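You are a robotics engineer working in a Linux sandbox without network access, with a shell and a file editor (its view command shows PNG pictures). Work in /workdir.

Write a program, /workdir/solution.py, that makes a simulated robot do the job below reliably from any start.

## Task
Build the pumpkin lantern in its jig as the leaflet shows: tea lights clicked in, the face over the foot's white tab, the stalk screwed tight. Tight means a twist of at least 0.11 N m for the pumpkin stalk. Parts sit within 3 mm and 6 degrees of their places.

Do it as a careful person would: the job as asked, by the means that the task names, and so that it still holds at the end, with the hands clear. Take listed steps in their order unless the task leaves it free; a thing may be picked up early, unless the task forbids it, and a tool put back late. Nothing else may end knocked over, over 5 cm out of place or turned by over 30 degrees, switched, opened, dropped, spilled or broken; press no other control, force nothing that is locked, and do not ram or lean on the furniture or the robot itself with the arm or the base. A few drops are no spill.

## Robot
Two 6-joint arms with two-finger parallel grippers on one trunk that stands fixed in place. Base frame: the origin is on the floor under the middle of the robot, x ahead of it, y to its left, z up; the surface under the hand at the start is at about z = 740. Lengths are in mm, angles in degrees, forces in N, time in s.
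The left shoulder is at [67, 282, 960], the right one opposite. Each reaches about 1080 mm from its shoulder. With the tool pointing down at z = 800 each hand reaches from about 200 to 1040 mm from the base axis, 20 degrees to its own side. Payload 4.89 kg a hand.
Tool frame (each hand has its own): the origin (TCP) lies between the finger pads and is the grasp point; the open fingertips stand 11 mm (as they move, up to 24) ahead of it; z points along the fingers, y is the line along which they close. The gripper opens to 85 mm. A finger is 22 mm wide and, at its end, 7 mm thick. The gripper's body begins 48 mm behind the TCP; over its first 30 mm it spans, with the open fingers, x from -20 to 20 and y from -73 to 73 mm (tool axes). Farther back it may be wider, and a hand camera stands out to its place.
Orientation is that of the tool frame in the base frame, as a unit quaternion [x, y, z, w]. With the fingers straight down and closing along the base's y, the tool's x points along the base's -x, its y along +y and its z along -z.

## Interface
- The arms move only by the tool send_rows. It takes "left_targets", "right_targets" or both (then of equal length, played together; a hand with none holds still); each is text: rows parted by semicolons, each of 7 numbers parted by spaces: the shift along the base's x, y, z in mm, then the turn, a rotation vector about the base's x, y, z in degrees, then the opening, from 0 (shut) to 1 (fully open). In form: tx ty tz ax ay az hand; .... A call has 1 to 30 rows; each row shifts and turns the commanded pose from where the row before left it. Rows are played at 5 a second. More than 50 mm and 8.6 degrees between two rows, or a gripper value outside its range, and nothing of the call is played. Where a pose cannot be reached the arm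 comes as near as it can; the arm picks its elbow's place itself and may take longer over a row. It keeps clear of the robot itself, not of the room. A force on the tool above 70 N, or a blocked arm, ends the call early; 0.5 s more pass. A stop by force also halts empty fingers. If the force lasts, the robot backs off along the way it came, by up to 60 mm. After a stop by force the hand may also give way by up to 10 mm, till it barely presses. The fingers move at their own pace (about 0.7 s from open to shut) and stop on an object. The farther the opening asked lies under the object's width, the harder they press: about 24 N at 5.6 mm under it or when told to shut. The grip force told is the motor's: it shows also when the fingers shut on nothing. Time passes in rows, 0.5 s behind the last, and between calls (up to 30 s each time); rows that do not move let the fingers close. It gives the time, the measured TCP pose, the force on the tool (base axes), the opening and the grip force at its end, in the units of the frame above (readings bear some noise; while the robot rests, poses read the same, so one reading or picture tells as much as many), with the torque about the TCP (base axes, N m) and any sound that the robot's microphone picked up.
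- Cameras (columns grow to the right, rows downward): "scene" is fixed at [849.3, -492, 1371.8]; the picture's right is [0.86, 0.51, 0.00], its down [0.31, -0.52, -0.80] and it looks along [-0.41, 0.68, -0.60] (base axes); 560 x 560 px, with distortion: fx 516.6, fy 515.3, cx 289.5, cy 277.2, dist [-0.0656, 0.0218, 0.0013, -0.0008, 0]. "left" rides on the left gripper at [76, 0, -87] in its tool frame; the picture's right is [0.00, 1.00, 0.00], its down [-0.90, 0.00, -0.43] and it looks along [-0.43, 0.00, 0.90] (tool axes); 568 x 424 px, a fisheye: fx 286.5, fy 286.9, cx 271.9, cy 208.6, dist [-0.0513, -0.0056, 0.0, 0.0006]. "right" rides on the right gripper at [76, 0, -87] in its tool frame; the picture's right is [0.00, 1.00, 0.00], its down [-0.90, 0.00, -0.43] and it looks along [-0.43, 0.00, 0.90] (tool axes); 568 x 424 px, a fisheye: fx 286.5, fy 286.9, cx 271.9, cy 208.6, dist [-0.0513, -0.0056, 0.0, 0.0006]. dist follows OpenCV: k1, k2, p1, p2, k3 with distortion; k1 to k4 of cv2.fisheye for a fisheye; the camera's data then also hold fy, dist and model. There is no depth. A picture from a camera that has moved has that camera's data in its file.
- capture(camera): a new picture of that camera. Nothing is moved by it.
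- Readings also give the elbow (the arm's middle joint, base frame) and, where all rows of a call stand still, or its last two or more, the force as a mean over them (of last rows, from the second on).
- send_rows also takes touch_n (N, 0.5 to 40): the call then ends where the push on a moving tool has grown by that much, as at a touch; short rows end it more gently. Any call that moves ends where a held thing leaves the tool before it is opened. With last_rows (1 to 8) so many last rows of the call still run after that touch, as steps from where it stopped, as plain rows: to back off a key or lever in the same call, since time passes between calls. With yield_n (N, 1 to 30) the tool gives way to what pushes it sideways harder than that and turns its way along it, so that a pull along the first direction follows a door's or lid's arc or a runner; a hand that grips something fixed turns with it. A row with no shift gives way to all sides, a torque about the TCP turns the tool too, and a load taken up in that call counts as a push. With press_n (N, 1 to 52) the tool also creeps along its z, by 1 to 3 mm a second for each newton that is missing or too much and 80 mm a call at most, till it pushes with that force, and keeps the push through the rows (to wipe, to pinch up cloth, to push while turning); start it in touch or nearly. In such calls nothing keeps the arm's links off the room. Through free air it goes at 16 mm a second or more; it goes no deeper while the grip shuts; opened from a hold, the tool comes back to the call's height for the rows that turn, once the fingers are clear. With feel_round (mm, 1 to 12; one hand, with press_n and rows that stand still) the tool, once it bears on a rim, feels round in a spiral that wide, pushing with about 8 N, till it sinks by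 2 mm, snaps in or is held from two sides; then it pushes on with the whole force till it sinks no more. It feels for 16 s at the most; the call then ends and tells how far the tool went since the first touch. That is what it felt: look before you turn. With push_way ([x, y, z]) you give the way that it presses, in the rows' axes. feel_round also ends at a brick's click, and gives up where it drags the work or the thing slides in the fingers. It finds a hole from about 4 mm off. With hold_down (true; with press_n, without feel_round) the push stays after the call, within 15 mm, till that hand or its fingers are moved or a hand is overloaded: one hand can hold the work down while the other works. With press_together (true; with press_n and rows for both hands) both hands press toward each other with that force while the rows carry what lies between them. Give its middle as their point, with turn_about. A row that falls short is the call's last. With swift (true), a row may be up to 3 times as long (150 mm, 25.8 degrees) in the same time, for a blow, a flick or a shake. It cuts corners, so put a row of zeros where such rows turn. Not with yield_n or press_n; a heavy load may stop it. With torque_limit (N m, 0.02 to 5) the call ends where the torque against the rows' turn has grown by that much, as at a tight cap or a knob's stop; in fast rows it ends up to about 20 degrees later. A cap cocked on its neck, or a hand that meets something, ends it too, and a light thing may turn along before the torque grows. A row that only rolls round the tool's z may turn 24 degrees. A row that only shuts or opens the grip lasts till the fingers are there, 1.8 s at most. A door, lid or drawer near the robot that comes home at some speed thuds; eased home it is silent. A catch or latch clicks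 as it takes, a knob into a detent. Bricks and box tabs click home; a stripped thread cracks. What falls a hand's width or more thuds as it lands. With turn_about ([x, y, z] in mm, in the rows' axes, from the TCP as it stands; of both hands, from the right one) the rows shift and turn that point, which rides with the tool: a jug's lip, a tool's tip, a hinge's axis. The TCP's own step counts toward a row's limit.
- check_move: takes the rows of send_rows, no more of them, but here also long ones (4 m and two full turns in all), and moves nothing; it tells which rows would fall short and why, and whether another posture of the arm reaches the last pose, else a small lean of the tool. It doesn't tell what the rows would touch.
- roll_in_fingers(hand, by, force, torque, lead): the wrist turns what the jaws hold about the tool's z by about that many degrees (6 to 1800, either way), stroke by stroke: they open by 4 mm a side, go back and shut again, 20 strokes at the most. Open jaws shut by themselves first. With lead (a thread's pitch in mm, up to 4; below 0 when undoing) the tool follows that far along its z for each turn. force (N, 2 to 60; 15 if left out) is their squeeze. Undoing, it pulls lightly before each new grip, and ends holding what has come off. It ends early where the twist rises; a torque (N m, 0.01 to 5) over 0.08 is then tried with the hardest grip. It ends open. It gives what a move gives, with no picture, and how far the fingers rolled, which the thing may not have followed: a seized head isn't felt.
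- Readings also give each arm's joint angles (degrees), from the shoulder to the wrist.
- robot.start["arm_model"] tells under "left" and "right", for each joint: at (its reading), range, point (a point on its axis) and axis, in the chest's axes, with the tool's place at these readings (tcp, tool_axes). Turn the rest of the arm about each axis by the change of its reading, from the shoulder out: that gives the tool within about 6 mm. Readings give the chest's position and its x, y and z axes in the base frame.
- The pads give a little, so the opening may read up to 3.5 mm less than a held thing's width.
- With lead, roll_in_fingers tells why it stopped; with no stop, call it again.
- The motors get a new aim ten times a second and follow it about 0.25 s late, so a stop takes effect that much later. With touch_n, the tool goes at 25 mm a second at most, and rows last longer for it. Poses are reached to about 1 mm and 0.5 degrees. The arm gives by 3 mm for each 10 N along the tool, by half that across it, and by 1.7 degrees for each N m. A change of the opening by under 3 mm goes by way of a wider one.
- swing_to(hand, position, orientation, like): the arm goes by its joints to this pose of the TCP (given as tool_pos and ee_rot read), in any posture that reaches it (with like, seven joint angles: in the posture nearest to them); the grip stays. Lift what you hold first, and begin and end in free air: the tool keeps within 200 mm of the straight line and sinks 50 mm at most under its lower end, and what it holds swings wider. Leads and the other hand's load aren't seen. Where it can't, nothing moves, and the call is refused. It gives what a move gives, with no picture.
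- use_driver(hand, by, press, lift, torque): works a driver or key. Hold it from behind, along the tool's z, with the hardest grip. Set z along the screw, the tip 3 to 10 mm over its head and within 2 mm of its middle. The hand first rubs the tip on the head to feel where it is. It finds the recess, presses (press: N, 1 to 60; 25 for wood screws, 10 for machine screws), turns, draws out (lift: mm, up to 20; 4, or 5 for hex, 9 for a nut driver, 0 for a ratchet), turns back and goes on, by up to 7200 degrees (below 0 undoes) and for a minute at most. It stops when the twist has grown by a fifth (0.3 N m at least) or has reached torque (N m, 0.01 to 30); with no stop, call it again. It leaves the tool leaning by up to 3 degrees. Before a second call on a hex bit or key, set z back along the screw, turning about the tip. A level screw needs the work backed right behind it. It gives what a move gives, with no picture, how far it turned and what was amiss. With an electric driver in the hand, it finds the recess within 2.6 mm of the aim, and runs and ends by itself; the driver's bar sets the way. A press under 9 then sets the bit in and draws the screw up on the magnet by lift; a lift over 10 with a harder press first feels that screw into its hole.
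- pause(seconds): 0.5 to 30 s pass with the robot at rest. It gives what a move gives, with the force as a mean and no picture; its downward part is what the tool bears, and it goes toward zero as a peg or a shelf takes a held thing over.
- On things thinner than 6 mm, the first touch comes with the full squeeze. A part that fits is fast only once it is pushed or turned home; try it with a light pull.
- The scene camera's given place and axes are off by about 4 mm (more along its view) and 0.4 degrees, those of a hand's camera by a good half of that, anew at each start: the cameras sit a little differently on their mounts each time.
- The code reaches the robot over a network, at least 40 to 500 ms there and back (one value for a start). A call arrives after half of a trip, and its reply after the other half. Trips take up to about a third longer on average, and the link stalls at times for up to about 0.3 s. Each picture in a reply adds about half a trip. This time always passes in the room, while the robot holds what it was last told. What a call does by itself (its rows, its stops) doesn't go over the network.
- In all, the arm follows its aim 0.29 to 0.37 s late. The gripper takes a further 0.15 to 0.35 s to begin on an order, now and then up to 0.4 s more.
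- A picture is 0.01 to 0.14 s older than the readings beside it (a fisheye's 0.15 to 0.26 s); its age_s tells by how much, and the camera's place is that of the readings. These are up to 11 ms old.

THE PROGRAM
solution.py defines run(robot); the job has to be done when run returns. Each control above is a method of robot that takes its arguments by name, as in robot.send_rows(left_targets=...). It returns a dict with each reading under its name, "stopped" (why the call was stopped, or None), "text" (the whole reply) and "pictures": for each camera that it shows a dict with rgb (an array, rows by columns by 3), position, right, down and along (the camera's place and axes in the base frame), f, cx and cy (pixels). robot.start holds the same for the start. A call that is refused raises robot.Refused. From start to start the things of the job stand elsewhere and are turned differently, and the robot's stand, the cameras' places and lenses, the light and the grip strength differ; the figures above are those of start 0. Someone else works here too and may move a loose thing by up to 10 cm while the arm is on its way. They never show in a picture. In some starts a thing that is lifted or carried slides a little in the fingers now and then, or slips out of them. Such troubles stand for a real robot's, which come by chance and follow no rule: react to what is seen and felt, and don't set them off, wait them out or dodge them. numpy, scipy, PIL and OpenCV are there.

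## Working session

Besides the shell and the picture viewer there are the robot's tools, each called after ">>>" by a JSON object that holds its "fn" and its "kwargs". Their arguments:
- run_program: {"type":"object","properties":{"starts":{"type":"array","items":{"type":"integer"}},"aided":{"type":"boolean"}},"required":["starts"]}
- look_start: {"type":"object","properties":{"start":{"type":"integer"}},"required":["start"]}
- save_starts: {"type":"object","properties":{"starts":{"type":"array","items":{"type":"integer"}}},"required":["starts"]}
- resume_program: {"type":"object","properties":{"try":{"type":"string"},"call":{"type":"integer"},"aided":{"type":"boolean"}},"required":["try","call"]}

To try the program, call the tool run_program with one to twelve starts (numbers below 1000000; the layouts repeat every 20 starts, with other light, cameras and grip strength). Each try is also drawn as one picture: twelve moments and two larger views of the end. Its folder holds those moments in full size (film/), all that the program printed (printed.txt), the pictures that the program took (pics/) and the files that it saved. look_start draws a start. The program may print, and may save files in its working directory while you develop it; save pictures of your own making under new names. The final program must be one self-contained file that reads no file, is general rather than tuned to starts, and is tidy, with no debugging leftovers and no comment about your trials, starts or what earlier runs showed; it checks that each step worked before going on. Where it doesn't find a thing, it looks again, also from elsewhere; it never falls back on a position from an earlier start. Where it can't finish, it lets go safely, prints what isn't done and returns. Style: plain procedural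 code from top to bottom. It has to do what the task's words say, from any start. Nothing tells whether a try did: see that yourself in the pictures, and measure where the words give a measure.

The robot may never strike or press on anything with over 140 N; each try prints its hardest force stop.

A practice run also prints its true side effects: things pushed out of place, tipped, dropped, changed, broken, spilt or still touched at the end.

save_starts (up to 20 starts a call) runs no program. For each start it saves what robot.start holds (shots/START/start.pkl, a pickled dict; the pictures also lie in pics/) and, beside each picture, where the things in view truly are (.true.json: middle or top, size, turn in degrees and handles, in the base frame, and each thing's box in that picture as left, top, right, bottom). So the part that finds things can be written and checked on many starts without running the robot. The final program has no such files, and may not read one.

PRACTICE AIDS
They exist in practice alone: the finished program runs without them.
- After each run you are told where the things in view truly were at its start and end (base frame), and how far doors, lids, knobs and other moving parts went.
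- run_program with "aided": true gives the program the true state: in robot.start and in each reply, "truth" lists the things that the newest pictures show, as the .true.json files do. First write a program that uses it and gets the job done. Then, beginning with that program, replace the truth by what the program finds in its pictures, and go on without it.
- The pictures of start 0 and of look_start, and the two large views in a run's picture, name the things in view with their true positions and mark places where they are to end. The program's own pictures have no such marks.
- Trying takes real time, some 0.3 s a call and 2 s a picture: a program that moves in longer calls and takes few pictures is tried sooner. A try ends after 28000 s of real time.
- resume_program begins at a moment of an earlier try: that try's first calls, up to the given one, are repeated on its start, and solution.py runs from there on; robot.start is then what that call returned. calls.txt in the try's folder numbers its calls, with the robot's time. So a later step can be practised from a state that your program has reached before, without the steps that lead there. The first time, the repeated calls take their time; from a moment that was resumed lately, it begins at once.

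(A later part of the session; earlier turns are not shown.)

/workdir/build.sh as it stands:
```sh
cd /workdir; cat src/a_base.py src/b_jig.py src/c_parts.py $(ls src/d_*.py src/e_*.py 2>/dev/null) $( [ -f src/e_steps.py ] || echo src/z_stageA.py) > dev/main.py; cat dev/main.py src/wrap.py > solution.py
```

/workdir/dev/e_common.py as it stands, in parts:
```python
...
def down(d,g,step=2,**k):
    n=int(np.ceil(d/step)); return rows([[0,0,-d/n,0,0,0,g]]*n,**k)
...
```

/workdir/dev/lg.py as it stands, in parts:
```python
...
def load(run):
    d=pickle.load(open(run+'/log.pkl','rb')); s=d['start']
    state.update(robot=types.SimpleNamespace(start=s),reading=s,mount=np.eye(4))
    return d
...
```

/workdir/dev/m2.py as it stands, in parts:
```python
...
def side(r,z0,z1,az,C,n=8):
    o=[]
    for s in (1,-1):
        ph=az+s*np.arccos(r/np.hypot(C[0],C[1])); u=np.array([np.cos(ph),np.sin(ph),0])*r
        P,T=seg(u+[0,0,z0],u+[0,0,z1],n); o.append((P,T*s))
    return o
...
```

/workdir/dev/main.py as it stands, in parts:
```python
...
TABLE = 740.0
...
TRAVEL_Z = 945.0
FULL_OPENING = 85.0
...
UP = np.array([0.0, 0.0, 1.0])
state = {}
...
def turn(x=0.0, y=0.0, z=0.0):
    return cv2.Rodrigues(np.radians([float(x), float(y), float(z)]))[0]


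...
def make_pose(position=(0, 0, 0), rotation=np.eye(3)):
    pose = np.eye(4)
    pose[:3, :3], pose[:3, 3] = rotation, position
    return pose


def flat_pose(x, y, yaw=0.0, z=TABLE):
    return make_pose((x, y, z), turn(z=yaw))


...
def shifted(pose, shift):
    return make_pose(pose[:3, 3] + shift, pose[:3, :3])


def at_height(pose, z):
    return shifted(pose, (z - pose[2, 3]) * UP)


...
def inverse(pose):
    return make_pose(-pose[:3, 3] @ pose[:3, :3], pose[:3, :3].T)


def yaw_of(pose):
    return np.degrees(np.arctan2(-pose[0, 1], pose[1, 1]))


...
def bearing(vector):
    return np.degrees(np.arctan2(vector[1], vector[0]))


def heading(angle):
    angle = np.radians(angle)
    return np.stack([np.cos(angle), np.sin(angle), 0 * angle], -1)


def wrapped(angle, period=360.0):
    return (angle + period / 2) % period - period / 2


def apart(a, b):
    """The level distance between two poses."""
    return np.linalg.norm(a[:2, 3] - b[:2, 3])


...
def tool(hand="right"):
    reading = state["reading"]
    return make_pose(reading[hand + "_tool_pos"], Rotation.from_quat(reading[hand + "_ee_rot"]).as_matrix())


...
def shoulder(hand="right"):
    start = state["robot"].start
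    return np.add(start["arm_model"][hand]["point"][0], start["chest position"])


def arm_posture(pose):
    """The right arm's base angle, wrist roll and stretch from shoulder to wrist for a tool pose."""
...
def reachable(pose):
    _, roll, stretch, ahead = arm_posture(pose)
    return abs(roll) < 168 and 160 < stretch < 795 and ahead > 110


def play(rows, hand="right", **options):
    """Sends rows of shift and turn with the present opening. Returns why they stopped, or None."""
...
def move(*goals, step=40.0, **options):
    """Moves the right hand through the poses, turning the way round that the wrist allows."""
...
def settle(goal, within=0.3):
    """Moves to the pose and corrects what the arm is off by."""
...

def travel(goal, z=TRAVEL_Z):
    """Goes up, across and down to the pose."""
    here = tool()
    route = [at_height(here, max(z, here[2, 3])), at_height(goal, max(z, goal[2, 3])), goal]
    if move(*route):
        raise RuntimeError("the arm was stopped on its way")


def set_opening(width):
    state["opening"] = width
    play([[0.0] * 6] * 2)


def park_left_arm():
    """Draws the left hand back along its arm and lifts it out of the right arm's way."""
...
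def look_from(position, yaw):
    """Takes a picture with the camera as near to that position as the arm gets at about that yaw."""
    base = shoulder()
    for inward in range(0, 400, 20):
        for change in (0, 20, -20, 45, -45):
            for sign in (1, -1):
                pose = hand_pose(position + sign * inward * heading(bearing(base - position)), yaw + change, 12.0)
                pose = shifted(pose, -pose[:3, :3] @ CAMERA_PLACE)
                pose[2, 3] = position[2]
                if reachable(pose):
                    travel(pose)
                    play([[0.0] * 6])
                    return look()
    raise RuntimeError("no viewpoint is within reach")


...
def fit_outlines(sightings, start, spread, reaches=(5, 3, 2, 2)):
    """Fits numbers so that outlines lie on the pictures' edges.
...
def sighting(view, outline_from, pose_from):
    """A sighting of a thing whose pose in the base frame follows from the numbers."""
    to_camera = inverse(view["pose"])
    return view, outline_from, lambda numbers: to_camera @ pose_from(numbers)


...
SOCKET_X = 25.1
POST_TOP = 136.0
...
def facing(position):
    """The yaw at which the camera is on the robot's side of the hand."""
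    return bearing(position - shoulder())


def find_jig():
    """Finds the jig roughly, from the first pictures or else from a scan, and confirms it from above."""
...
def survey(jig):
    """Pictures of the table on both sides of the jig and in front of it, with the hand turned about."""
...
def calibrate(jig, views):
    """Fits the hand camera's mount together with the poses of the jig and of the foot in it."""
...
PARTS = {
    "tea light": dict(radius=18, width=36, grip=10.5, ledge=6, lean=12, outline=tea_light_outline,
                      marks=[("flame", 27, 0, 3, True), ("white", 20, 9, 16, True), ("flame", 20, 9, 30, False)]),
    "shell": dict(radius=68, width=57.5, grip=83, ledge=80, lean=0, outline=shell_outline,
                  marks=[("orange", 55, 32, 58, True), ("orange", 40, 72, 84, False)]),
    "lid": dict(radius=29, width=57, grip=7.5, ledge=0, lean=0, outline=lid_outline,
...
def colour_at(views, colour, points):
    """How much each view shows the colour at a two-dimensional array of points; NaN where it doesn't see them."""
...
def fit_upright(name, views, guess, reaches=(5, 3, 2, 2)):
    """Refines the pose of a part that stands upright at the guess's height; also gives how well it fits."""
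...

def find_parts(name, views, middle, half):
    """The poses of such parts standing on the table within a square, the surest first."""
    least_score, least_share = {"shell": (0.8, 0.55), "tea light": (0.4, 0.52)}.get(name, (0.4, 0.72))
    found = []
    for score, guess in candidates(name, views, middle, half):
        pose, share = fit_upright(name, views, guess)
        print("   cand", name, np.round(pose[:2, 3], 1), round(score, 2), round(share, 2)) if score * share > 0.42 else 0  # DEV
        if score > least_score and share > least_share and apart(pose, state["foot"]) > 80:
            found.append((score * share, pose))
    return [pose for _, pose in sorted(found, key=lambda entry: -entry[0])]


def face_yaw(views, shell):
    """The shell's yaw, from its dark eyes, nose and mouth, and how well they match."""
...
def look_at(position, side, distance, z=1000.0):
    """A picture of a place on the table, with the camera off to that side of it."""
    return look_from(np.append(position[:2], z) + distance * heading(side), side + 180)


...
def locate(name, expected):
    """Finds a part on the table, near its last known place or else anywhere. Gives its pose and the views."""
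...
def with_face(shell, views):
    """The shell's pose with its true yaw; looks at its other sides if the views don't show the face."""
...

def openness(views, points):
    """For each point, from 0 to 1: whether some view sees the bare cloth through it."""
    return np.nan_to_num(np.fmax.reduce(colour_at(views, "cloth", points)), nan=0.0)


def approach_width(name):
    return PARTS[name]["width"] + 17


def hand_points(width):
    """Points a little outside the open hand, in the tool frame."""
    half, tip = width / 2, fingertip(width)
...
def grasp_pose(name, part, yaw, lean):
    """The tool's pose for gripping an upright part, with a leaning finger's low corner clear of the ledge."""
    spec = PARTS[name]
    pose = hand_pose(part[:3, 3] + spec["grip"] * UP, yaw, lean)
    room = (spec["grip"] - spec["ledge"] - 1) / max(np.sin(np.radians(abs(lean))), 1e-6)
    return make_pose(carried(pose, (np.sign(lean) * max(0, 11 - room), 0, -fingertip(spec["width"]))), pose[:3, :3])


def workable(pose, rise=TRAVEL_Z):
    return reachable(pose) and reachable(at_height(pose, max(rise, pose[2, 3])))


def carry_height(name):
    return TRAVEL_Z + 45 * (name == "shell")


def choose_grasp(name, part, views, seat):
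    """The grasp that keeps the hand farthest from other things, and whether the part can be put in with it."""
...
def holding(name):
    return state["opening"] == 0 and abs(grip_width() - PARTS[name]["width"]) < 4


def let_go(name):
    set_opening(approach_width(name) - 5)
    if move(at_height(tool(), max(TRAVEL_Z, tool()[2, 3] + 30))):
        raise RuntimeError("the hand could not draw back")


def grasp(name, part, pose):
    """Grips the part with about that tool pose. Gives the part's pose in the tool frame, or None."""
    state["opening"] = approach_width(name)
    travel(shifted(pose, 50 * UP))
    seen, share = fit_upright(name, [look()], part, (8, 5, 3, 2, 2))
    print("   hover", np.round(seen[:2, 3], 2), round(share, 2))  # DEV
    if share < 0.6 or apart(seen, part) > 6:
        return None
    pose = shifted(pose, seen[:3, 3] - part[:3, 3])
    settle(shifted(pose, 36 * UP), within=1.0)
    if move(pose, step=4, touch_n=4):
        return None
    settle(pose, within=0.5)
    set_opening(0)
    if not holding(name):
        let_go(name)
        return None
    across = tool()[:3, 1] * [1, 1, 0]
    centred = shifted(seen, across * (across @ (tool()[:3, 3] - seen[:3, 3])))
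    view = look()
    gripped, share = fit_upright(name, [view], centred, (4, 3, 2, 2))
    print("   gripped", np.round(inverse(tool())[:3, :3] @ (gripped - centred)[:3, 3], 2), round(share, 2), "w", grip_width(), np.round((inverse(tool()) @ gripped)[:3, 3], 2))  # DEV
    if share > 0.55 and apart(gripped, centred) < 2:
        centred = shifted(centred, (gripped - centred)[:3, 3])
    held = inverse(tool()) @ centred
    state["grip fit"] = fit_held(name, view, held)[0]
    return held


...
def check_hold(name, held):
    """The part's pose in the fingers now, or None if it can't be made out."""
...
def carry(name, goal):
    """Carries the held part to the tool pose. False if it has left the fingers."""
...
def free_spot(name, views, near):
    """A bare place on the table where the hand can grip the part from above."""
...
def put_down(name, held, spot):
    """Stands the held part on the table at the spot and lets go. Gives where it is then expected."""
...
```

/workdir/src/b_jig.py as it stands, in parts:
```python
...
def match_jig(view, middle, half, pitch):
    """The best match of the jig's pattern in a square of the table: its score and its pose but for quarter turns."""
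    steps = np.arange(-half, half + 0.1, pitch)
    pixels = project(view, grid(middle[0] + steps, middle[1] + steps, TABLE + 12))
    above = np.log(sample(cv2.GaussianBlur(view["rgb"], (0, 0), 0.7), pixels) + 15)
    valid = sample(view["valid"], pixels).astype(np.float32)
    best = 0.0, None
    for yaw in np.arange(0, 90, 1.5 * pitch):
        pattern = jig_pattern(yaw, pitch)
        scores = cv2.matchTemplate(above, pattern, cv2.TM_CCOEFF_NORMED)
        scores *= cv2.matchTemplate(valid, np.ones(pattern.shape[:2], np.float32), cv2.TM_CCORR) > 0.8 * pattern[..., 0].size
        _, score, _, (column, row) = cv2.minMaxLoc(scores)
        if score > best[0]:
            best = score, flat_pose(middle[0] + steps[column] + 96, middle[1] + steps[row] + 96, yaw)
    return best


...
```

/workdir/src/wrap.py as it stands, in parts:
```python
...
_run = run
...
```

View /workdir/runs/013_start9/film.png

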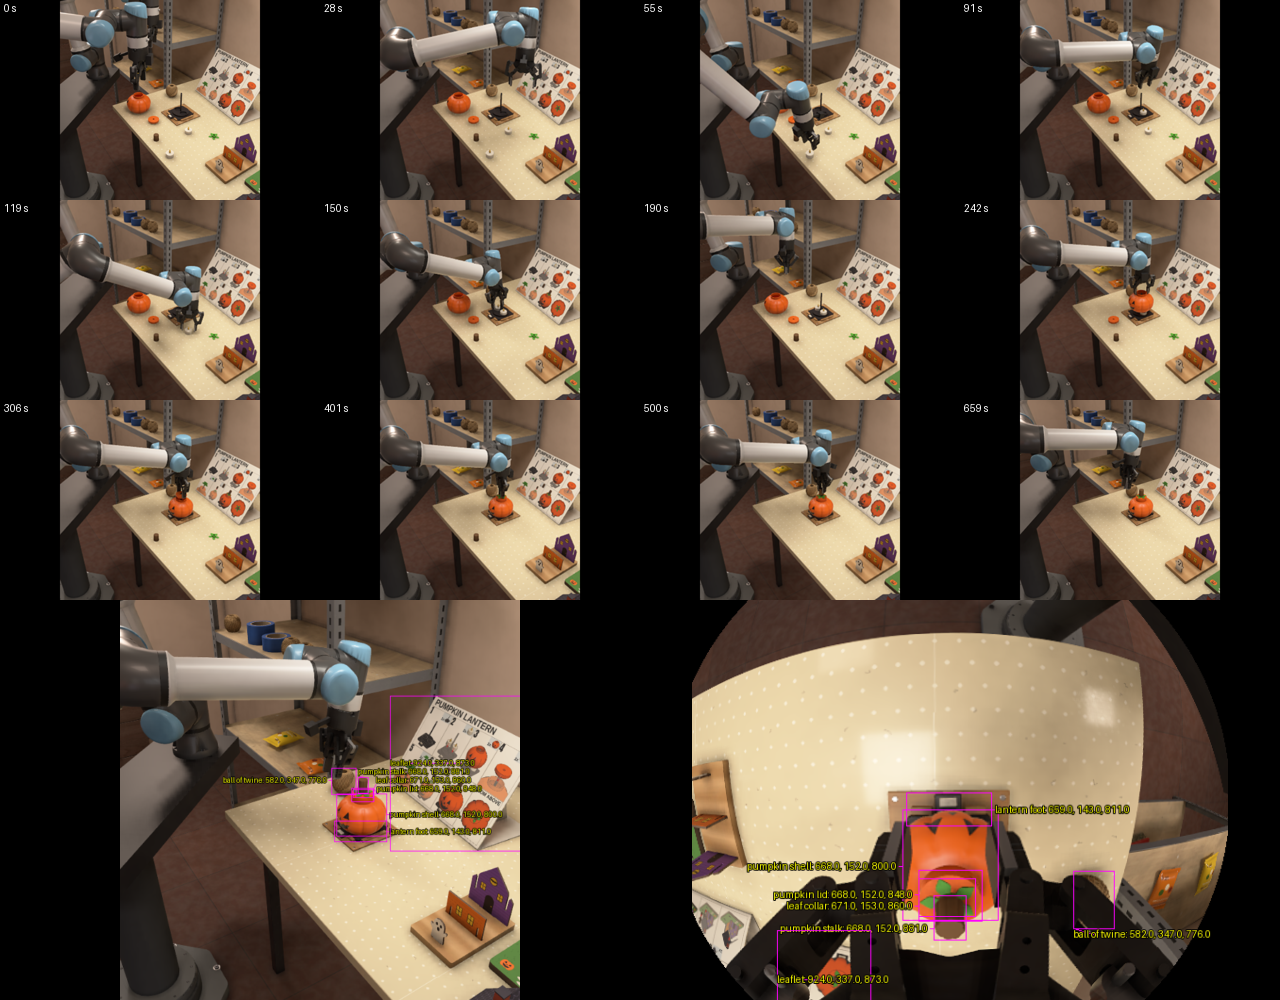

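```bash
cd /workdir
python3 - <<'E'
def sub(f,a,b):
    s=open(f).read(); assert s.count(a)==1,(f,a,s.count(a)); open(f,'w').write(s.replace(a,b))
sub('src/a_base.py','''    base = shoulder()
    for inward''','''    if state["opening"] != FULL_OPENING:
        rise()
        state["opening"] = FULL_OPENING
    base = shoulder()
    for inward''')
sub('src/a_base.py','''def travel(goal, z=TRAVEL_Z):
    """Goes up, across and down to the pose."""
    here = tool()
    route = [at_height(here, max(z, here[2, 3])), at_height(goal, max(z, goal[2, 3])), goal]
    if move(*route):
        raise RuntimeError("the arm was stopped on its way")
''','''def above(pose, z=TRAVEL_Z):
    return at_height(pose, max(z, pose[2, 3]))


def rise():
    if tool()[2, 3] < TRAVEL_Z - 5 and move(above(tool())):
        raise RuntimeError("the hand could not draw back")


def travel(goal):
    """Goes up and across till the hand is at the pose, or over it if that is low."""
    if move(above(tool()), above(goal)):
        raise RuntimeError("the arm was stopped on its way")
''')
sub('src/c_parts.py','''def find_parts(name, views, middle, half):''','''def openness(views, points):
    """For each point, from 0 to 1: whether some view sees the bare cloth through it."""
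    return np.nan_to_num(np.fmax.reduce(colour_at(views, "cloth", points)), nan=0.0)


def on_cloth(name, views, pose):
    ring = np.array([(PARTS[name]["radius"] + gap) * heading(np.arange(0, 360, 10.0)) for gap in (12, 20, 28)])
    return openness(views, ring + pose[:3, 3]).mean()


def find_parts(name, views, middle, half):''')
sub('src/c_parts.py','''round(share, 2)) if score * share > 0.42''','''round(share, 2), round(on_cloth(name, views, pose), 2)) if score * share > 0.3''')
sub('src/c_parts.py','''and apart(pose, state["foot"]) > 80:''','''and apart(pose, state["foot"]) > 80 and on_cloth(name, views, pose) > 0.25:''')
sub('src/d_handle.py','''def openness(views, points):
    """For each point, from 0 to 1: whether some view sees the bare cloth through it."""
    return np.nan_to_num(np.fmax.reduce(colour_at(views, "cloth", points)), nan=0.0)


''','')
sub('src/d_handle.py','''def workable(pose, rise=TRAVEL_Z):
    return reachable(pose) and reachable(at_height(pose, max(rise, pose[2, 3])))''','''def workable(pose, z=TRAVEL_Z):
    return reachable(pose) and reachable(above(pose, z))''')
sub('src/d_handle.py','''    if move(at_height(tool(), max(TRAVEL_Z, tool()[2, 3] + 30))):
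        raise RuntimeError("the hand could not draw back")
''','''    rise()
''')
sub('src/d_handle.py','''    travel(shifted(pose, 50 * UP))
''','''    travel(pose)
    if move(shifted(pose, 50 * UP), step=5, touch_n=5):
        return None
    play([[0.0] * 6])
''')
sub('src/d_handle.py','''    here = tool()
    z = carry_height(name)
    stopped = move(at_height(here, max(z, here[2, 3])), at_height(goal, max(z, goal[2, 3])), goal, step=30)
''','''    stopped = move(above(tool(), carry_height(name)), above(goal, carry_height(name)), goal, step=30)
''')
E
cat > src/e_steps.py <<'E'
# ---------------------------------------------------------------- putting the parts in

SEARCH = [radius * heading(360.0 * k / count) for radius, count in ((0, 1), (0.9, 6), (1.8, 9), (2.7, 12)) for k in range(count)]
STALK_ENTRY = 132.0
STALK_SEAT = 125.0
THREAD_PITCH = 1.25
TIGHT_TORQUE = 0.15


def seating_pose(name, seat, held):
    """The tool's pose that brings the held part onto its seat, or None if there is none within reach."""
    if name == "shell":
        yaws = [0]
    elif name == "collar":
        yaws = range(0, 360, 72)
    else:
        yaws = range(0, 360, 4)
    goals = [seat @ flat_pose(0, 0, yaw, 0) @ inverse(held) for yaw in yaws]
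    if name == "tea light":
        outward = bearing(seat[:3, 3] - state["foot"][:3, 3])
        goals = sorted(goals, key=lambda pose: abs(wrapped(yaw_of(pose) - outward)))[:7]
    else:
        goals = sorted(goals, key=lambda pose: abs(arm_posture(pose)[1] + 155 * (name == "stalk")))
    return next((goal for goal in goals if workable(goal, carry_height(name))), None)


def lower_into(name, goal, held):
    """Lowers the held part till it is seated. Where it meets a rim, lifts it a little and tries beside."""
    seat = goal @ held
    stuck_at, tried, offset, middle = np.inf, 0, np.zeros(3), np.zeros(3)
    for hop in range(45):
        move(shifted(goal, offset - 4 * UP), step=0.8, touch_n=2.5)
        gap = tool()[2, 3] - goal[2, 3]
        print("   lower", np.round(offset[:2], 1), "off", np.round((tool() - goal)[:3, 3], 2), state["heard"])  # DEV
        if name == "tea light" and gap < 5.7:
            move(shifted(tool(), -9 * UP), step=0.6, touch_n=7)
            gap = tool()[2, 3] - goal[2, 3]
            print("   nudge off", np.round((tool() - goal)[:3, 3], 2), state["heard"])  # DEV
        if not holding(name):
            return False
        if "snap" in state["heard"] or (gap < 2 and name != "tea light"):
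            return True
        if hop % 4 == 1:
            held = check_hold(name, held)
            if held is None:
                return False
            slide = (seat @ inverse(held) - goal)[:3, 3]
            goal, gap = seat @ inverse(held), gap - slide[2]
            if np.linalg.norm(slide) > 1:
                stuck_at, offset = np.inf, np.zeros(3)
        if gap < stuck_at - 3:
            stuck_at, tried, middle = gap, 0, offset
        tried += 1
        if tried == len(SEARCH):
            break
        move(shifted(tool(), 2 * UP))
        offset = middle + SEARCH[tried]
        settle(shifted(goal, offset + (gap + 2) * UP), within=0.4)
    return False


def start_thread():
    """Presses the stalk onto the post and turns it, gripping anew, till the thread has drawn it down."""
    start, sunk = tool(), 0.0
    for stroke in range(4):
        if stroke:
            set_opening(PARTS["stalk"]["width"] + 10)
            settle(shifted(start, -sunk * UP), within=0.4)
            set_opening(0)
        if not holding("stalk"):
            return None
        play([[0.0] * 6] * 3, press_n=5)
        before = tool()[2, 3]
        angle = 160 - arm_posture(tool())[1]
        stopped = play([[0, 0, 0, 0, 0, -angle / 28]] * 28, press_n=5, torque_limit=TIGHT_TORQUE)
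        sunk += before - tool()[2, 3]
        print("   stroke", round(angle), "touch", round(before - start[2, 3], 2), "sank", round(before - tool()[2, 3], 2), stopped)  # DEV
        if sunk > 1.5:
            return sunk
    return None


def tighten(bottom):
    """Turns the stalk down its thread, from that height of its underside, till it is tight on the collar."""
    set_opening(PARTS["stalk"]["width"] + 10)
    for _ in range(6):
        axis = at_height(state["foot"], TABLE + max(bottom - 3, STALK_SEAT))
        settle(grasp_pose("stalk", axis, facing(axis[:3, 3]), 0))
        state["reading"] = state["robot"].roll_in_fingers(hand="right", by=1440, force=15, torque=TIGHT_TORQUE, lead=THREAD_PITCH)
        state["aim"] = tool()[:3, 3]
        bottom -= THREAD_PITCH * state["reading"].get("fingers rolled", 0) / 360
        print("   rolled", state["reading"].get("fingers rolled"), round(bottom, 1), state["reading"]["stopped"], state["reading"].get("heard"))  # DEV
        if "torque" in (state["reading"]["stopped"] or "") and bottom < STALK_SEAT + 1.5:
            return True
    return False


def inspect(covered):
    """A picture from the tab's side. The foot has play in the jig, so its pose is measured anew."""
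    foot = state["foot"]
    view = look_at(foot[:3, 3], yaw_of(foot) - 90, 150 if covered else 70, 960.0)
    seen = sighting(view, covered_foot_outline if covered else foot_outline, lambda numbers: flat_pose(*numbers))
    numbers, share = fit_outlines([seen], [*foot[:2, 3], yaw_of(foot)], (1, 1, 1), (4, 3, 2, 2))
    print("   foot", np.round(numbers, 2), round(share, 2))  # DEV
    if share > 0.6:
        state["foot"] = flat_pose(*numbers)
    return view


def seen_turn(name, seat, view):
    """By how much a part on its seat is turned from where it belongs, or None if it isn't seen there."""
    seat = state["foot"] @ seat
    pose, share = fit_upright(name, [view], seat)
    turned = 0.0
    if name == "shell":
        turned = wrapped(face_yaw([view], pose)[0] - yaw_of(seat))
    elif name == "collar":
        turned = wrapped(yaw_of(pose) - yaw_of(seat), 72)
    print("   sits", name, np.round((inverse(seat) @ pose)[:2, 3], 2), round(share, 2), "turned", round(turned, 1))  # DEV
    return turned if share > 0.5 and apart(pose, seat) < (5 if name == "stalk" else 3) else None


def straighten(name, pose, angle):
    """Grips a seated part as it was let go, and turns it about the post. Gives the tool's new pose."""
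    state["opening"] = approach_width(name)
    travel(pose)
    if move(shifted(pose, 5 * UP), step=4, touch_n=4) or not settle(pose):
        return pose
    set_opening(0)
    if holding(name):
        turned = make_pose(tool()[:3, 3], turn(z=angle) @ tool()[:3, :3])
        move(shifted(tool(), 1.5 * UP), shifted(turned, 1.5 * UP))
        move(shifted(turned, -4 * UP), step=0.6, touch_n=3)
        pose = tool()
    let_go(name)
    return pose


def check_seated(name, seat):
    """Lets go of a part that was put in, looks at it, and turns it true if it is askew."""
    pose = tool()
    let_go(name)
    for attempt in range(4):
        turned = seen_turn(name, seat, inspect(covered=name != "tea light"))
        if turned is not None and abs(turned) < 2 + attempt:
            return True
        if turned is not None and attempt < 3:
            pose = straighten(name, pose, -turned)
    return False


def put_in(name, seat, held):
    """Takes the held part to its seat and puts it in. False if it is still in the hand, or lost."""
    entry = {"tea light": 12, "shell": 34}.get(name, TABLE + POST_TOP + 8 - seat[2, 3])
    if not carry(name, at_height(seating_pose(name, seat, held), carry_height(name))):
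        return False
    held = check_hold(name, held)
    goal = None if held is None else seating_pose(name, seat, held)
    if goal is None:
        return False
    state["heard"] = ""
    settle(above(shifted(goal, entry * UP), carry_height(name) - 15), within=1.0)
    if move(shifted(goal, entry * UP), step=5, touch_n=4) or not settle(shifted(goal, entry * UP)):
        return False
    if not lower_into(name, goal, held):
        return False
    if name == "stalk":
        sunk = start_thread()
        return sunk is not None and tighten(STALK_ENTRY - sunk)
    move(shifted(tool(), -8 * UP), step=0.6, touch_n=8 if name == "tea light" else 4)
    print("   home", np.round((tool() - goal)[:3, 3], 2), state["heard"])  # DEV
    return True


def build_step(name, seat, expected):
    """Fetches a part and puts it in; the seat is its pose in the foot's frame."""
    for _ in range(8):
        print(name, "t", state["reading"]["t"])  # DEV
        part, views = locate(name, expected)
        if name == "shell":
            part = with_face(part, views + state["survey"])
        expected = part
        pose, direct = choose_grasp(name, part, views, state["foot"] @ seat)
        held = grasp(name, part, pose)
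        if held is None:
            continue
        if not direct:
            expected = put_down(name, held, free_spot(name, views, part))
            continue
        if put_in(name, state["foot"] @ seat, held):
            if check_seated(name, at_height(seat, STALK_SEAT) if name == "stalk" else seat):
                return
            raise RuntimeError(f"the {name} does not sit right")
        if holding(name):
            expected = put_down(name, held, part)
        else:
            print(f"The {name} slipped out of the fingers.")
    raise RuntimeError(f"the {name} could not be put in")


STEPS = [("tea light", flat_pose(SOCKET_X, 0, z=16)), ("tea light", flat_pose(-SOCKET_X, 0, z=16)),
         ("shell", flat_pose(0, 0, z=14)), ("lid", flat_pose(0, 0, z=101)),
         ("collar", flat_pose(0, 0, z=116)), ("stalk", flat_pose(0, 0, z=STALK_ENTRY))]


def run(robot):
    state.update(robot=robot, reading=robot.start, opening=FULL_OPENING, mount=np.eye(4), heard="")
    state["aim"] = tool()[:3, 3]
    park_left_arm()
    jig, view = find_jig()
    state["survey"] = [view] + survey(jig)
    state["foot"] = calibrate(jig, state["survey"])
    places = {name: find_parts(name, state["survey"], jig[:3, 3], 500) for name in PARTS}
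    for name, seat in STEPS:
        build_step(name, seat, places[name].pop(0) if places[name] else None)
    print("done")
E
python3 - <<'E'
s=open('/workdir/src/wrap.py').read()
s=s.replace("            _run(L)\n","            _run(L)\n            _extra(L)\n")
s+='''
def _extra(L):
    if not 11 <= round(L.start['right_tool_pos'][0] * 10) % 20 + 5 < 15: return
    axis = at_height(state["foot"], TABLE + STALK_SEAT)
    pose = grasp_pose("stalk", axis, facing(axis[:3, 3]), 0)
    state['opening'] = 37; travel(pose)
    for tq in (0.12, 0.15, 0.2, 0.25, 0.3, 0.35, 0.4, 0.5, 0.6, 0.8):
        settle(pose)
        r = state['reading'] = L.roll_in_fingers(hand='right', by=120, force=15, torque=tq, lead=1.25)
        state["aim"] = tool()[:3, 3]
        print('   X', tq, r.get('fingers rolled'), r['stopped'], r.get('heard'))
    rise()
'''
s=s.replace("if not 11 <= round(L.start['right_tool_pos'][0] * 10) % 20 + 5 < 15: return","if round(L.start['right_tool_pos'][0] * 10) % 4: return")
open('/workdir/src/wrap.py','w').write(s)
E
sh build.sh; python3 -m pyflakes dev/main.py 2>&1 | head; python3 - <<'E'
import pickle
for i in range(10,20):
    try: print(i, round(pickle.load(open(f'/workdir/shots/{i}/start.pkl','rb'))['right_tool_pos'][0]*10)%4)
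    except Exception as e: print(i,e)
E
```

```text
python3.13: No module named pyflakes
10 3
11 3
12 2
13 3
14 1
15 2
16 1
17 0
18 2
19 0
```

```bash
cd /workdir; sed -i 's/if "snap" in state\["heard"\] or (gap < 2 and name != "tea light"):/if gap < 2 or "snap" in state["heard"]:/' src/e_steps.py; sh build.sh; cat > dev/lint.py <<'E'
import ast,builtins,sys
t=ast.parse(open(sys.argv[1] if len(sys.argv)>1 else '/workdir/dev/main.py').read())
top={n.name for n in t.body if isinstance(n,ast.FunctionDef)}
for n in t.body:
    if isinstance(n,ast.Assign):
        top|={x.id for g in n.targets for x in ast.walk(g) if isinstance(x,ast.Name)}
    if isinstance(n,(ast.Import,ast.ImportFrom)): top|={a.asname or a.name for a in n.names}
used=set()
for f in t.body:
    if isinstance(f,ast.FunctionDef):
        loc={x.id for x in ast.walk(f) if isinstance(x,ast.Name) and isinstance(x.ctx,ast.Store)}|{x.arg for x in ast.walk(f) if isinstance(x,ast.arg)}|{x.name for x in ast.walk(f) if isinstance(x,(ast.FunctionDef,ast.ExceptHandler)) and x is not f}
        ld={x.id for x in ast.walk(f) if isinstance(x,ast.Name) and isinstance(x.ctx,ast.Load)}
        for u in ld-loc-top-set(dir(builtins)): print('undefined',f.name,u)
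        for u in loc&top: print('shadows',f.name,u)
        for u in loc-ld-{'_'}: print('unused',f.name,u)
        used|=ld-loc
    else: used|={x.id for x in ast.walk(f) if isinstance(x,ast.Name) and isinstance(x.ctx,ast.Load)}
print('never used',top-used-{'run'})
E
python3 dev/lint.py
```

```text
unused label_outline eye
unused pads_outline eye
shadows match_jig above
unused shell_outline eye
unused collar_outline eye
never used {'GREEN', 'tilt_of'}
```

```bash
cd /workdir; sed -i 's/    above = np.log(sample/    plan = np.log(sample/; s/cv2.matchTemplate(above, pattern/cv2.matchTemplate(plan, pattern/' src/b_jig.py; sh build.sh; python3 dev/lint.py | grep -v eye
```

```text
never used {'tilt_of', 'GREEN'}
```

>>> {"fn": "run_program", "kwargs": {"starts": [10,11,12,13,14,15,16,17,18,19], "aided": true}}

```text
start 10: the program ran to its end; ended at 1040 s after 564 calls; force stops 0; side effects: none; picture: runs/014_start10/film.png
truly, at the start (base frame, mm): pumpkin shell middle [430.0, -116.0, 786.0], turned 47.0 degrees; pumpkin lid middle [276.0, -147.0, 748.0], turned 133.0 degrees; leaf collar middle [559.0, -506.0, 744.0], turned -11.0 degrees; tea light middle [597.0, -363.0, 759.0], turned 153.0 degrees; tea light middle [327.0, -421.0, 759.0], turned 113.0 degrees; pumpkin stalk middle [262.0, -315.0, 756.0], turned -68.0 degrees; ball of twine middle [584.0, -87.0, 776.0], turned -85.0 degrees; door gable middle [510.0, -740.0, 811.0], turned -90.0 degrees; house side middle [435.0, -740.0, 779.0], turned -90.0 degrees; slotted block middle [435.0, -740.0, 748.0], turned -90.0 degrees; ghost middle [360.0, -740.0, 778.0], turned -90.0 degrees; leaflet middle [755.0, -317.0, 873.0], turned -87.0 degrees; lantern foot middle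 [467.0, -315.0, 811.0], turned -90.0 degrees; garden base middle [480.0, -935.0, 748.0], turned -90.0 degrees; leaflet middle [749.0, -935.0, 873.0], turned -90.0 degrees; house roof middle [310.0, -935.0, 789.0], turned -90.0 degrees
truly, at the end (base frame, mm): pumpkin shell middle [480.0, -314.0, 800.0], turned -90.0 degrees; pumpkin lid middle [480.0, -315.0, 848.0], turned -2.0 degrees; leaf collar middle [483.0, -315.0, 860.0], turned -19.0 degrees; tea light middle [480.0, -340.0, 775.0], turned -19.0 degrees; tea light middle [480.0, -290.0, 775.0], turned -76.0 degrees; pumpkin stalk middle [480.0, -315.0, 882.0], turned -179.0 degrees; lantern foot middle [467.0, -315.0, 811.0], turned -90.0 degrees; leaflet middle [755.0, -317.0, 873.0], turned -87.0 degrees; ball of twine middle [584.0, -87.0, 776.0], turned -85.0 degrees; door gable middle [510.0, -740.0, 811.0], turned -90.0 degrees; house side middle [435.0, -740.0, 779.0], turned -90.0 degrees
light t 35.7 | SLID tea light [1.0, 0.2, 0.4, -0.2, -1.1, -0.0] 0.5 | tea light t 117.8 | tea light t 186.6 | SLID tea light [1.7, 0.1, 0.5, 0.1, -3.6, 0.0] 0.49 | tea light t 256.6 | shell t 326.8 | SLID shell [7.1, 0.3, -1.7, -0.4, -8.9, -0.0] 0.98 | SLID shell [-7.4, -0.0, 3.8, -0.3, 5.4, -0.0] 0.97 | lid t 699.1 | collar t 765.6 | SLID collar [-1.0, -0.1, 1.1, -0.5, -0.2, 11.5] 0.85 | stalk t 825.9 | stalk t 875.2 | KeyError('dev time limit')
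wall 1459 cpu 27 sim 1040 calls 564 pics 69

start 11: the program ran to its end; ended at 632 s after 245 calls; force stops 0; side effects: none; picture: runs/014_start11/film.png
truly, at the start (base frame, mm): pumpkin shell middle [392.0, 195.0, 786.0], turned 25.0 degrees; pumpkin lid middle [367.0, -106.0, 748.0], turned 144.0 degrees; leaf collar middle [270.0, -52.0, 744.0], turned -88.0 degrees; tea light middle [582.0, 67.0, 759.0], turned -168.0 degrees; tea light middle [290.0, -175.0, 759.0], turned 86.0 degrees; pumpkin stalk middle [396.0, -195.0, 756.0], turned -120.0 degrees; ball of twine middle [542.0, 229.0, 776.0], turned -80.0 degrees; leaflet middle [721.0, -45.0, 873.0], turned -90.0 degrees; lantern foot middle [467.0, 35.0, 811.0], turned -90.0 degrees; door gable middle [510.0, -390.0, 811.0], turned -90.0 degrees; house side middle [435.0, -390.0, 779.0], turned -90.0 degrees; slotted block middle [435.0, -390.0, 748.0], turned -90.0 degrees; leaflet middle [749.0, -585.0, 873.0], turned -90.0 degrees; ghost middle [360.0, -390.0, 778.0], turned -90.0 degrees
truly, at the end (base frame, mm): pumpkin shell middle [479.0, 35.0, 800.0], turned -90.0 degrees; pumpkin lid middle [480.0, 35.0, 848.0], turned 144.0 degrees; leaf collar middle [479.0, 37.0, 860.0], turned 123.0 degrees; tea light middle [480.0, 60.0, 775.0], turned -65.0 degrees; tea light middle [480.0, 10.0, 775.0], turned -70.0 degrees; pumpkin stalk middle [480.0, 35.0, 881.0], turned -9.0 degrees; lantern foot middle [467.0, 35.0, 811.0], turned -89.0 degrees; ball of twine middle [542.0, 229.0, 776.0], turned -80.0 degrees; leaflet middle [721.0, -45.0, 873.0], turned -90.0 degrees
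tea light t 37.0 | tea light t 115.9 | shell t 188.8 | SLID shell [0.2, -0.3, 3.9, 0.2, -0.3, -0.0] 0.98 | lid t 276.9 | collar t 350.9 | stalk t 413.5 | done
wall 960 cpu 20 sim 632 calls 245 pics 44

start 12: the program ran to its end; ended at 629 s after 278 calls; force stops 0; side effects: none; picture: runs/014_start12/film.png
truly, at the start (base frame, mm): pumpkin shell middle [463.0, 131.0, 786.0], turned -10.0 degrees; pumpkin lid middle [341.0, -50.0, 748.0], turned -41.0 degrees; leaf collar middle [437.0, -76.0, 744.0], turned 92.0 degrees; tea light middle [784.0, -33.0, 759.0], turned 115.0 degrees; tea light middle [566.0, -157.0, 759.0], turned 150.0 degrees; pumpkin stalk middle [716.0, -108.0, 756.0], turned -87.0 degrees; ball of twine middle [520.0, 251.0, 776.0], turned -45.0 degrees; lantern foot middle [588.0, 1.0, 811.0], turned -45.0 degrees; ghost middle [813.0, -375.0, 778.0], turned -45.0 degrees; house side middle [866.0, -322.0, 779.0], turned -45.0 degrees; door gable middle [919.0, -269.0, 811.0], turned -45.0 degrees; slotted block middle [866.0, -322.0, 748.0], turned -45.0 degrees; ball of twine middle [308.0, 562.0, 1067.0], turned -85.0 degrees
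truly, at the end (base frame, mm): pumpkin shell middle [597.0, 11.0, 800.0], turned -44.0 degrees; pumpkin lid middle [597.0, 10.0, 848.0], turned 96.0 degrees; leaf collar middle [597.0, 13.0, 860.0], turned 101.0 degrees; tea light middle [615.0, -7.0, 775.0], turned -19.0 degrees; tea light middle [580.0, 28.0, 775.0], turned -30.0 degrees; pumpkin stalk middle [598.0, 11.0, 881.0], turned 23.0 degrees; lantern foot middle [588.0, 1.0, 811.0], turned -44.0 degrees; ball of twine middle [520.0, 251.0, 776.0], turned -45.0 degrees; leaflet middle [774.0, 239.0, 873.0], turned -39.0 degrees
tea light t 31.1 | SLID tea light [0.6, 0.1, -1.7, -1.1, -1.9, -0.0] 0.51 | tea light t 110.0 | tea light t 177.7 | shell t 238.6 | lid t 292.0 | collar t 356.2 | stalk t 414.7 | done
wall 999 cpu 20 sim 629 calls 278 pics 49

start 13: the program ran to its end; ended at 688 s after 281 calls; force stops 0; side effects: none; picture: runs/014_start13/film.png
truly, at the start (base frame, mm): pumpkin shell middle [531.0, 235.0, 786.0], turned 59.0 degrees; pumpkin lid middle [599.0, -108.0, 748.0], turned 155.0 degrees; leaf collar middle [696.0, -155.0, 744.0], turned -72.0 degrees; tea light middle [555.0, -3.0, 759.0], turned 46.0 degrees; tea light middle [477.0, 82.0, 759.0], turned 125.0 degrees; pumpkin stalk middle [775.0, -51.0, 756.0], turned -81.0 degrees; ball of twine middle [639.0, 334.0, 776.0], turned -57.0 degrees; ball of twine middle [378.0, 633.0, 1067.0], turned -85.0 degrees; lantern foot middle [659.0, 72.0, 811.0], turned -45.0 degrees
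truly, at the end (base frame, mm): pumpkin shell middle [668.0, 80.0, 800.0], turned -44.0 degrees; pumpkin lid middle [669.0, 80.0, 848.0], turned 54.0 degrees; leaf collar middle [671.0, 79.0, 860.0], turned -44.0 degrees; tea light middle [651.0, 99.0, 775.0], turned 115.0 degrees; tea light middle [686.0, 64.0, 775.0], turned -8.0 degrees; pumpkin stalk middle [668.0, 81.0, 881.0], turned 21.0 degrees; lantern foot middle [659.0, 72.0, 811.0], turned -44.0 degrees; ball of twine middle [639.0, 334.0, 776.0], turned -57.0 degrees; leaflet middle [916.0, 192.0, 873.0], turned -51.0 degrees
tea light t 39.9 | tea light t 72.2 | The tea light is not where it was; looking around. | tea light t 154.5 | shell t 222.9 | lid t 298.9 | collar t 389.8 | stalk t 452.1 | done
wall 998 cpu 22 sim 688 calls 281 pics 50

start 14: the program ran to its end; ended at 590 s after 254 calls; force stops 0; side effects: none; picture: runs/014_start14/film.png
truly, at the start (base frame, mm): pumpkin shell middle [480.0, 164.0, 786.0], turned -177.0 degrees; pumpkin lid middle [364.0, 57.0, 748.0], turned -68.0 degrees; leaf collar middle [700.0, -73.0, 744.0], turned -125.0 degrees; tea light middle [595.0, -114.0, 759.0], turned -152.0 degrees; tea light middle [394.0, -27.0, 759.0], turned 18.0 degrees; pumpkin stalk middle [857.0, -117.0, 756.0], turned -73.0 degrees; ball of twine middle [582.0, 317.0, 776.0], turned -44.0 degrees; lantern foot middle [624.0, 37.0, 811.0], turned -45.0 degrees; ball of twine middle [343.0, 598.0, 1067.0], turned -85.0 degrees; ghost middle [849.0, -339.0, 778.0], turned -45.0 degrees; house side middle [902.0, -286.0, 779.0], turned -45.0 degrees; door gable middle [955.0, -233.0, 811.0], turned -45.0 degrees; slotted block middle [902.0, -286.0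, 748.0], turned -45.0 degrees
truly, at the end (base frame, mm): pumpkin shell middle [633.0, 46.0, 800.0], turned -45.0 degrees; pumpkin lid middle [633.0, 46.0, 848.0], turned -135.0 degrees; leaf collar middle [630.0, 47.0, 860.0], turned 172.0 degrees; tea light middle [650.0, 29.0, 775.0], turned -157.0 degrees; tea light middle [615.0, 64.0, 775.0], turned 165.0 degrees; pumpkin stalk middle [633.0, 47.0, 881.0], turned 79.0 degrees; lantern foot middle [624.0, 37.0, 811.0], turned -45.0 degrees; leaflet middle [862.0, 180.0, 873.0], turned -55.0 degrees; ball of twine middle [582.0, 317.0, 776.0], turned -44.0 degrees
tea light t 31.5 | tea light t 101.7 | shell t 168.8 | lid t 249.3 | collar t 309.4 | stalk t 370.8 | done
wall 888 cpu 20 sim 590 calls 254 pics 44

start 15: the program ran to its end; ended at 669 s after 280 calls; force stops 1, the hardest at 70 N; side effects: none; picture: runs/014_start15/film.png
truly, at the start (base frame, mm): pumpkin shell middle [376.0, -11.0, 786.0], turned 126.0 degrees; pumpkin lid middle [606.0, -158.0, 748.0], turned 154.0 degrees; leaf collar middle [729.0, -84.0, 744.0], turned -93.0 degrees; tea light middle [614.0, -289.0, 759.0], turned -18.0 degrees; tea light middle [761.0, 16.0, 759.0], turned 8.0 degrees; pumpkin stalk middle [718.0, -173.0, 756.0], turned -116.0 degrees; leaflet middle [816.0, 216.0, 873.0], turned -49.0 degrees; ghost middle [813.0, -375.0, 778.0], turned -45.0 degrees; house side middle [866.0, -322.0, 779.0], turned -45.0 degrees; slotted block middle [866.0, -322.0, 748.0], turned -45.0 degrees; door gable middle [919.0, -269.0, 811.0], turned -45.0 degrees; lantern foot middle [588.0, 1.0, 811.0], turned -45.0 degrees; ball of twine middle [501.0, 210.0, 776.0], turned -21.0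 degrees; house roof middle [916.0, -548.0, 789.0], turned -45.0 degrees
truly, at the end (base frame, mm): pumpkin shell middle [598.0, 9.0, 800.0], turned -45.0 degrees; pumpkin lid middle [598.0, 10.0, 848.0], turned 137.0 degrees; leaf collar middle [597.0, 8.0, 860.0], turned -116.0 degrees; tea light middle [580.0, 28.0, 775.0], turned 46.0 degrees; tea light middle [615.0, -7.0, 775.0], turned 151.0 degrees; pumpkin stalk middle [598.0, 11.0, 881.0], turned 54.0 degrees; lantern foot middle [589.0, 1.0, 811.0], turned -44.0 degrees; leaflet middle [816.0, 216.0, 873.0], turned -49.0 degrees; ball of twine middle [501.0, 210.0, 776.0], turned -21.0 degrees
The left arm stopped short of its parking place. | tea light t 33.6 | tea light t 117.5 | shell t 183.4 | lid t 252.8 | collar t 339.4 | stalk t 399.9 | stalk t 419.9 | The stalk is not where it was; looking around. | done
wall 1144 cpu 20 sim 668 calls 280 pics 50

start 16: the program ran to its end; ended at 602 s after 266 calls; force stops 0; side effects: none; picture: runs/014_start16/film.png
truly, at the start (base frame, mm): pumpkin shell middle [422.0, 172.0, 786.0], turned -154.0 degrees; pumpkin lid middle [434.0, -66.0, 748.0], turned -142.0 degrees; leaf collar middle [861.0, 5.0, 744.0], turned 37.0 degrees; tea light middle [755.0, -196.0, 759.0], turned 38.0 degrees; tea light middle [548.0, -82.0, 759.0], turned -9.0 degrees; pumpkin stalk middle [648.0, -46.0, 756.0], turned -172.0 degrees; ball of twine middle [521.0, 317.0, 776.0], turned -23.0 degrees; ghost middle [813.0, -304.0, 778.0], turned -45.0 degrees; lantern foot middle [588.0, 72.0, 811.0], turned -45.0 degrees; house side middle [866.0, -251.0, 779.0], turned -45.0 degrees; door gable middle [919.0, -198.0, 811.0], turned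 -45.0 degrees; slotted block middle [866.0, -251.0, 748.0], turned -45.0 degrees
truly, at the end (base frame, mm): pumpkin shell middle [598.0, 80.0, 800.0], turned -44.0 degrees; pumpkin lid middle [598.0, 81.0, 848.0], turned -11.0 degrees; leaf collar middle [600.0, 82.0, 860.0], turned 29.0 degrees; tea light middle [580.0, 99.0, 775.0], turned -142.0 degrees; tea light middle [615.0, 64.0, 775.0], turned -17.0 degrees; pumpkin stalk middle [598.0, 81.0, 881.0], turned -114.0 degrees; lantern foot middle [588.0, 72.0, 811.0], turned -44.0 degrees; ball of twine middle [521.0, 317.0, 776.0], turned -23.0 degrees; leaflet middle [853.0, 263.0, 873.0], turned -48.0 degrees
tea light t 32.0 | tea light t 101.5 | shell t 170.5 | lid t 231.5 | collar t 300.1 | collar t 338.9 | stalk t 394.4 | done
wall 959 cpu 19 sim 602 calls 266 pics 47

start 17: the program ran to its end; ended at 888 s after 356 calls; force stops 0; side effects: none; picture: runs/014_start17/film.png
truly, at the start (base frame, mm): pumpkin shell middle [499.0, 308.0, 786.0], turned -10.0 degrees; pumpkin lid middle [698.0, -18.0, 748.0], turned -65.0 degrees; leaf collar middle [584.0, -67.0, 744.0], turned -109.0 degrees; tea light middle [924.0, 72.0, 759.0], turned 45.0 degrees; tea light middle [431.0, 157.0, 759.0], turned 63.0 degrees; pumpkin stalk middle [792.0, 155.0, 756.0], turned 28.0 degrees; ball of twine middle [551.0, 439.0, 776.0], turned -47.0 degrees; lantern foot middle [624.0, 178.0, 811.0], turned -45.0 degrees; ghost middle [849.0, -198.0, 778.0], turned -45.0 degrees; house side middle [902.0, -145.0, 779.0], turned -45.0 degrees; ball of twine middle [343.0, 739.0, 1067.0], turned -85.0 degrees; slotted block middle [902.0, -145.0, 748.0], turned -45.0 degrees
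truly, at the end (base frame, mm): pumpkin shell middle [634.0, 187.0, 800.0], turned -46.0 degrees; pumpkin lid middle [633.0, 187.0, 848.0], turned -59.0 degrees; leaf collar middle [633.0, 190.0, 860.0], turned 99.0 degrees; tea light middle [615.0, 205.0, 775.0], turned -152.0 degrees; tea light middle [650.0, 170.0, 775.0], turned -30.0 degrees; pumpkin stalk middle [633.0, 187.0, 881.0], turned 33.0 degrees; lantern foot middle [623.0, 178.0, 811.0], turned -46.0 degrees; ball of twine middle [551.0, 439.0, 776.0], turned -47.0 degrees; leaflet middle [876.0, 370.0, 873.0], turned -55.0 degrees; door gable middle [955.0, -92.0, 811.0], turned -45.0 degrees
tea light t 38.0 | tea light t 113.6 | tea light t 153.6 | tea light t 173.3 | The tea light is not where it was; looking around. | shell t 244.9 | lid t 313.1 | collar t 376.5 | stalk t 440.2 | stalk t 484.6 | SLID stalk [-1.3, -0.0, 2.6, 0.4, 3.5, -0.0] 0.71 | done
wall 1257 cpu 23 sim 888 calls 356 pics 56

start 18: the program ran to its end; ended at 660 s after 274 calls; force stops 0; side effects: none; picture: runs/014_start18/film.png
truly, at the start (base frame, mm): pumpkin shell middle [501.0, 184.0, 786.0], turned -103.0 degrees; pumpkin lid middle [583.0, -61.0, 748.0], turned -89.0 degrees; leaf collar middle [686.0, -209.0, 744.0], turned -105.0 degrees; tea light middle [734.0, -126.0, 759.0], turned -17.0 degrees; tea light middle [790.0, -39.0, 759.0], turned -133.0 degrees; pumpkin stalk middle [789.0, 167.0, 756.0], turned 102.0 degrees; ball of twine middle [638.0, 299.0, 776.0], turned -45.0 degrees; ghost middle [884.0, -304.0, 778.0], turned -45.0 degrees; house side middle [937.0, -251.0, 779.0], turned -45.0 degrees; lantern foot middle [659.0, 72.0, 811.0], turned -45.0 degrees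; slotted block middle [937.0, -251.0, 748.0], turned -45.0 degrees; door gable middle [990.0, -198.0, 811.0], turned -45.0 degrees; ball of twine middle [378.0, 633.0, 1067.0], turned -85.0 degrees; leaflet middle [860.0, 313.0, 873.0], turned -41.0 degrees; house roof middle [986.0, -477.0, 789.0], turned -45.0 degrees
truly, at the end (base frame, mm): pumpkin shell middle [668.0, 81.0, 800.0], turned -44.0 degrees; pumpkin lid middle [668.0, 81.0, 848.0], turned 7.0 degrees; leaf collar middle [670.0, 82.0, 860.0], turned 27.0 degrees; tea light middle [686.0, 64.0, 775.0], turned -85.0 degrees; pumpkin stalk middle [668.0, 81.0, 881.0], turned -105.0 degrees; lantern foot middle [659.0, 72.0, 811.0], turned -44.0 degrees; ball of twine middle [638.0, 299.0, 776.0], turned -45.0 degrees; leaflet middle [860.0, 313.0, 873.0], turned -41.0 degrees
tea light t 37.2 | tea light t 109.8 | tea light t 130.9 | The tea light is not where it was; looking around. | shell t 198.3 | lid t 275.8 | collar t 336.6 | stalk t 400.7 | stalk t 443.4 | done
wall 1022 cpu 22 sim 660 calls 274 pics 53

start 19: the program ran to its end; ended at 886 s after 356 calls; force stops 0; side effects: none; picture: runs/014_start19/film.png
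truly, at the start (base frame, mm): pumpkin shell middle [356.0, 211.0, 786.0], turned -86.0 degrees; pumpkin lid middle [341.0, -106.0, 748.0], turned -79.0 degrees; leaf collar middle [543.0, -183.0, 744.0], turned -48.0 degrees; tea light middle [440.0, -113.0, 759.0], turned 176.0 degrees; tea light middle [284.0, -6.0, 759.0], turned 124.0 degrees; pumpkin stalk middle [469.0, -238.0, 756.0], turned -146.0 degrees; ball of twine middle [599.0, 236.0, 776.0], turned -90.0 degrees; leaflet middle [773.0, -36.0, 873.0], turned -91.0 degrees; door gable middle [510.0, -390.0, 811.0], turned -90.0 degrees; lantern foot middle [467.0, 35.0, 811.0], turned -90.0 degrees; house side middle [435.0, -390.0, 779.0], turned -90.0 degrees; slotted block middle [435.0, -390.0, 748.0], turned -90.0 degrees; ghost middle [360.0, -390.0, 778.0], turned -90.0 degrees; ball of twine middle [665.0, 630.0, 1067.0], turned -130.0 degrees
truly, at the end (base frame, mm): pumpkin shell middle [480.0, 35.0, 800.0], turned -91.0 degrees; pumpkin lid middle [480.0, 35.0, 848.0], turned -101.0 degrees; leaf collar middle [482.0, 34.0, 860.0], turned -18.0 degrees; tea light middle [480.0, 60.0, 775.0], turned -142.0 degrees; tea light middle [480.0, 10.0, 775.0], turned -47.0 degrees; pumpkin stalk middle [480.0, 35.0, 881.0], turned -38.0 degrees; lantern foot middle [467.0, 35.0, 811.0], turned -91.0 degrees; ball of twine middle [599.0, 236.0, 776.0], turned -90.0 degrees; leaflet middle [773.0, -36.0, 873.0], turned -91.0 degrees
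tea light t 33.9 | tea light t 107.5 | shell t 167.7 | The shell slipped out of the fingers. | shell t 197.1 | The shell is not where it was; looking around. | lid t 293.9 | collar t 370.8 | The collar slipped out of the fingers. | collar t 405.1 | The collar is not where it was; looking around. | stalk t 473.8 | done
wall 1261 cpu 22 sim 886 calls 356 pics 57
```

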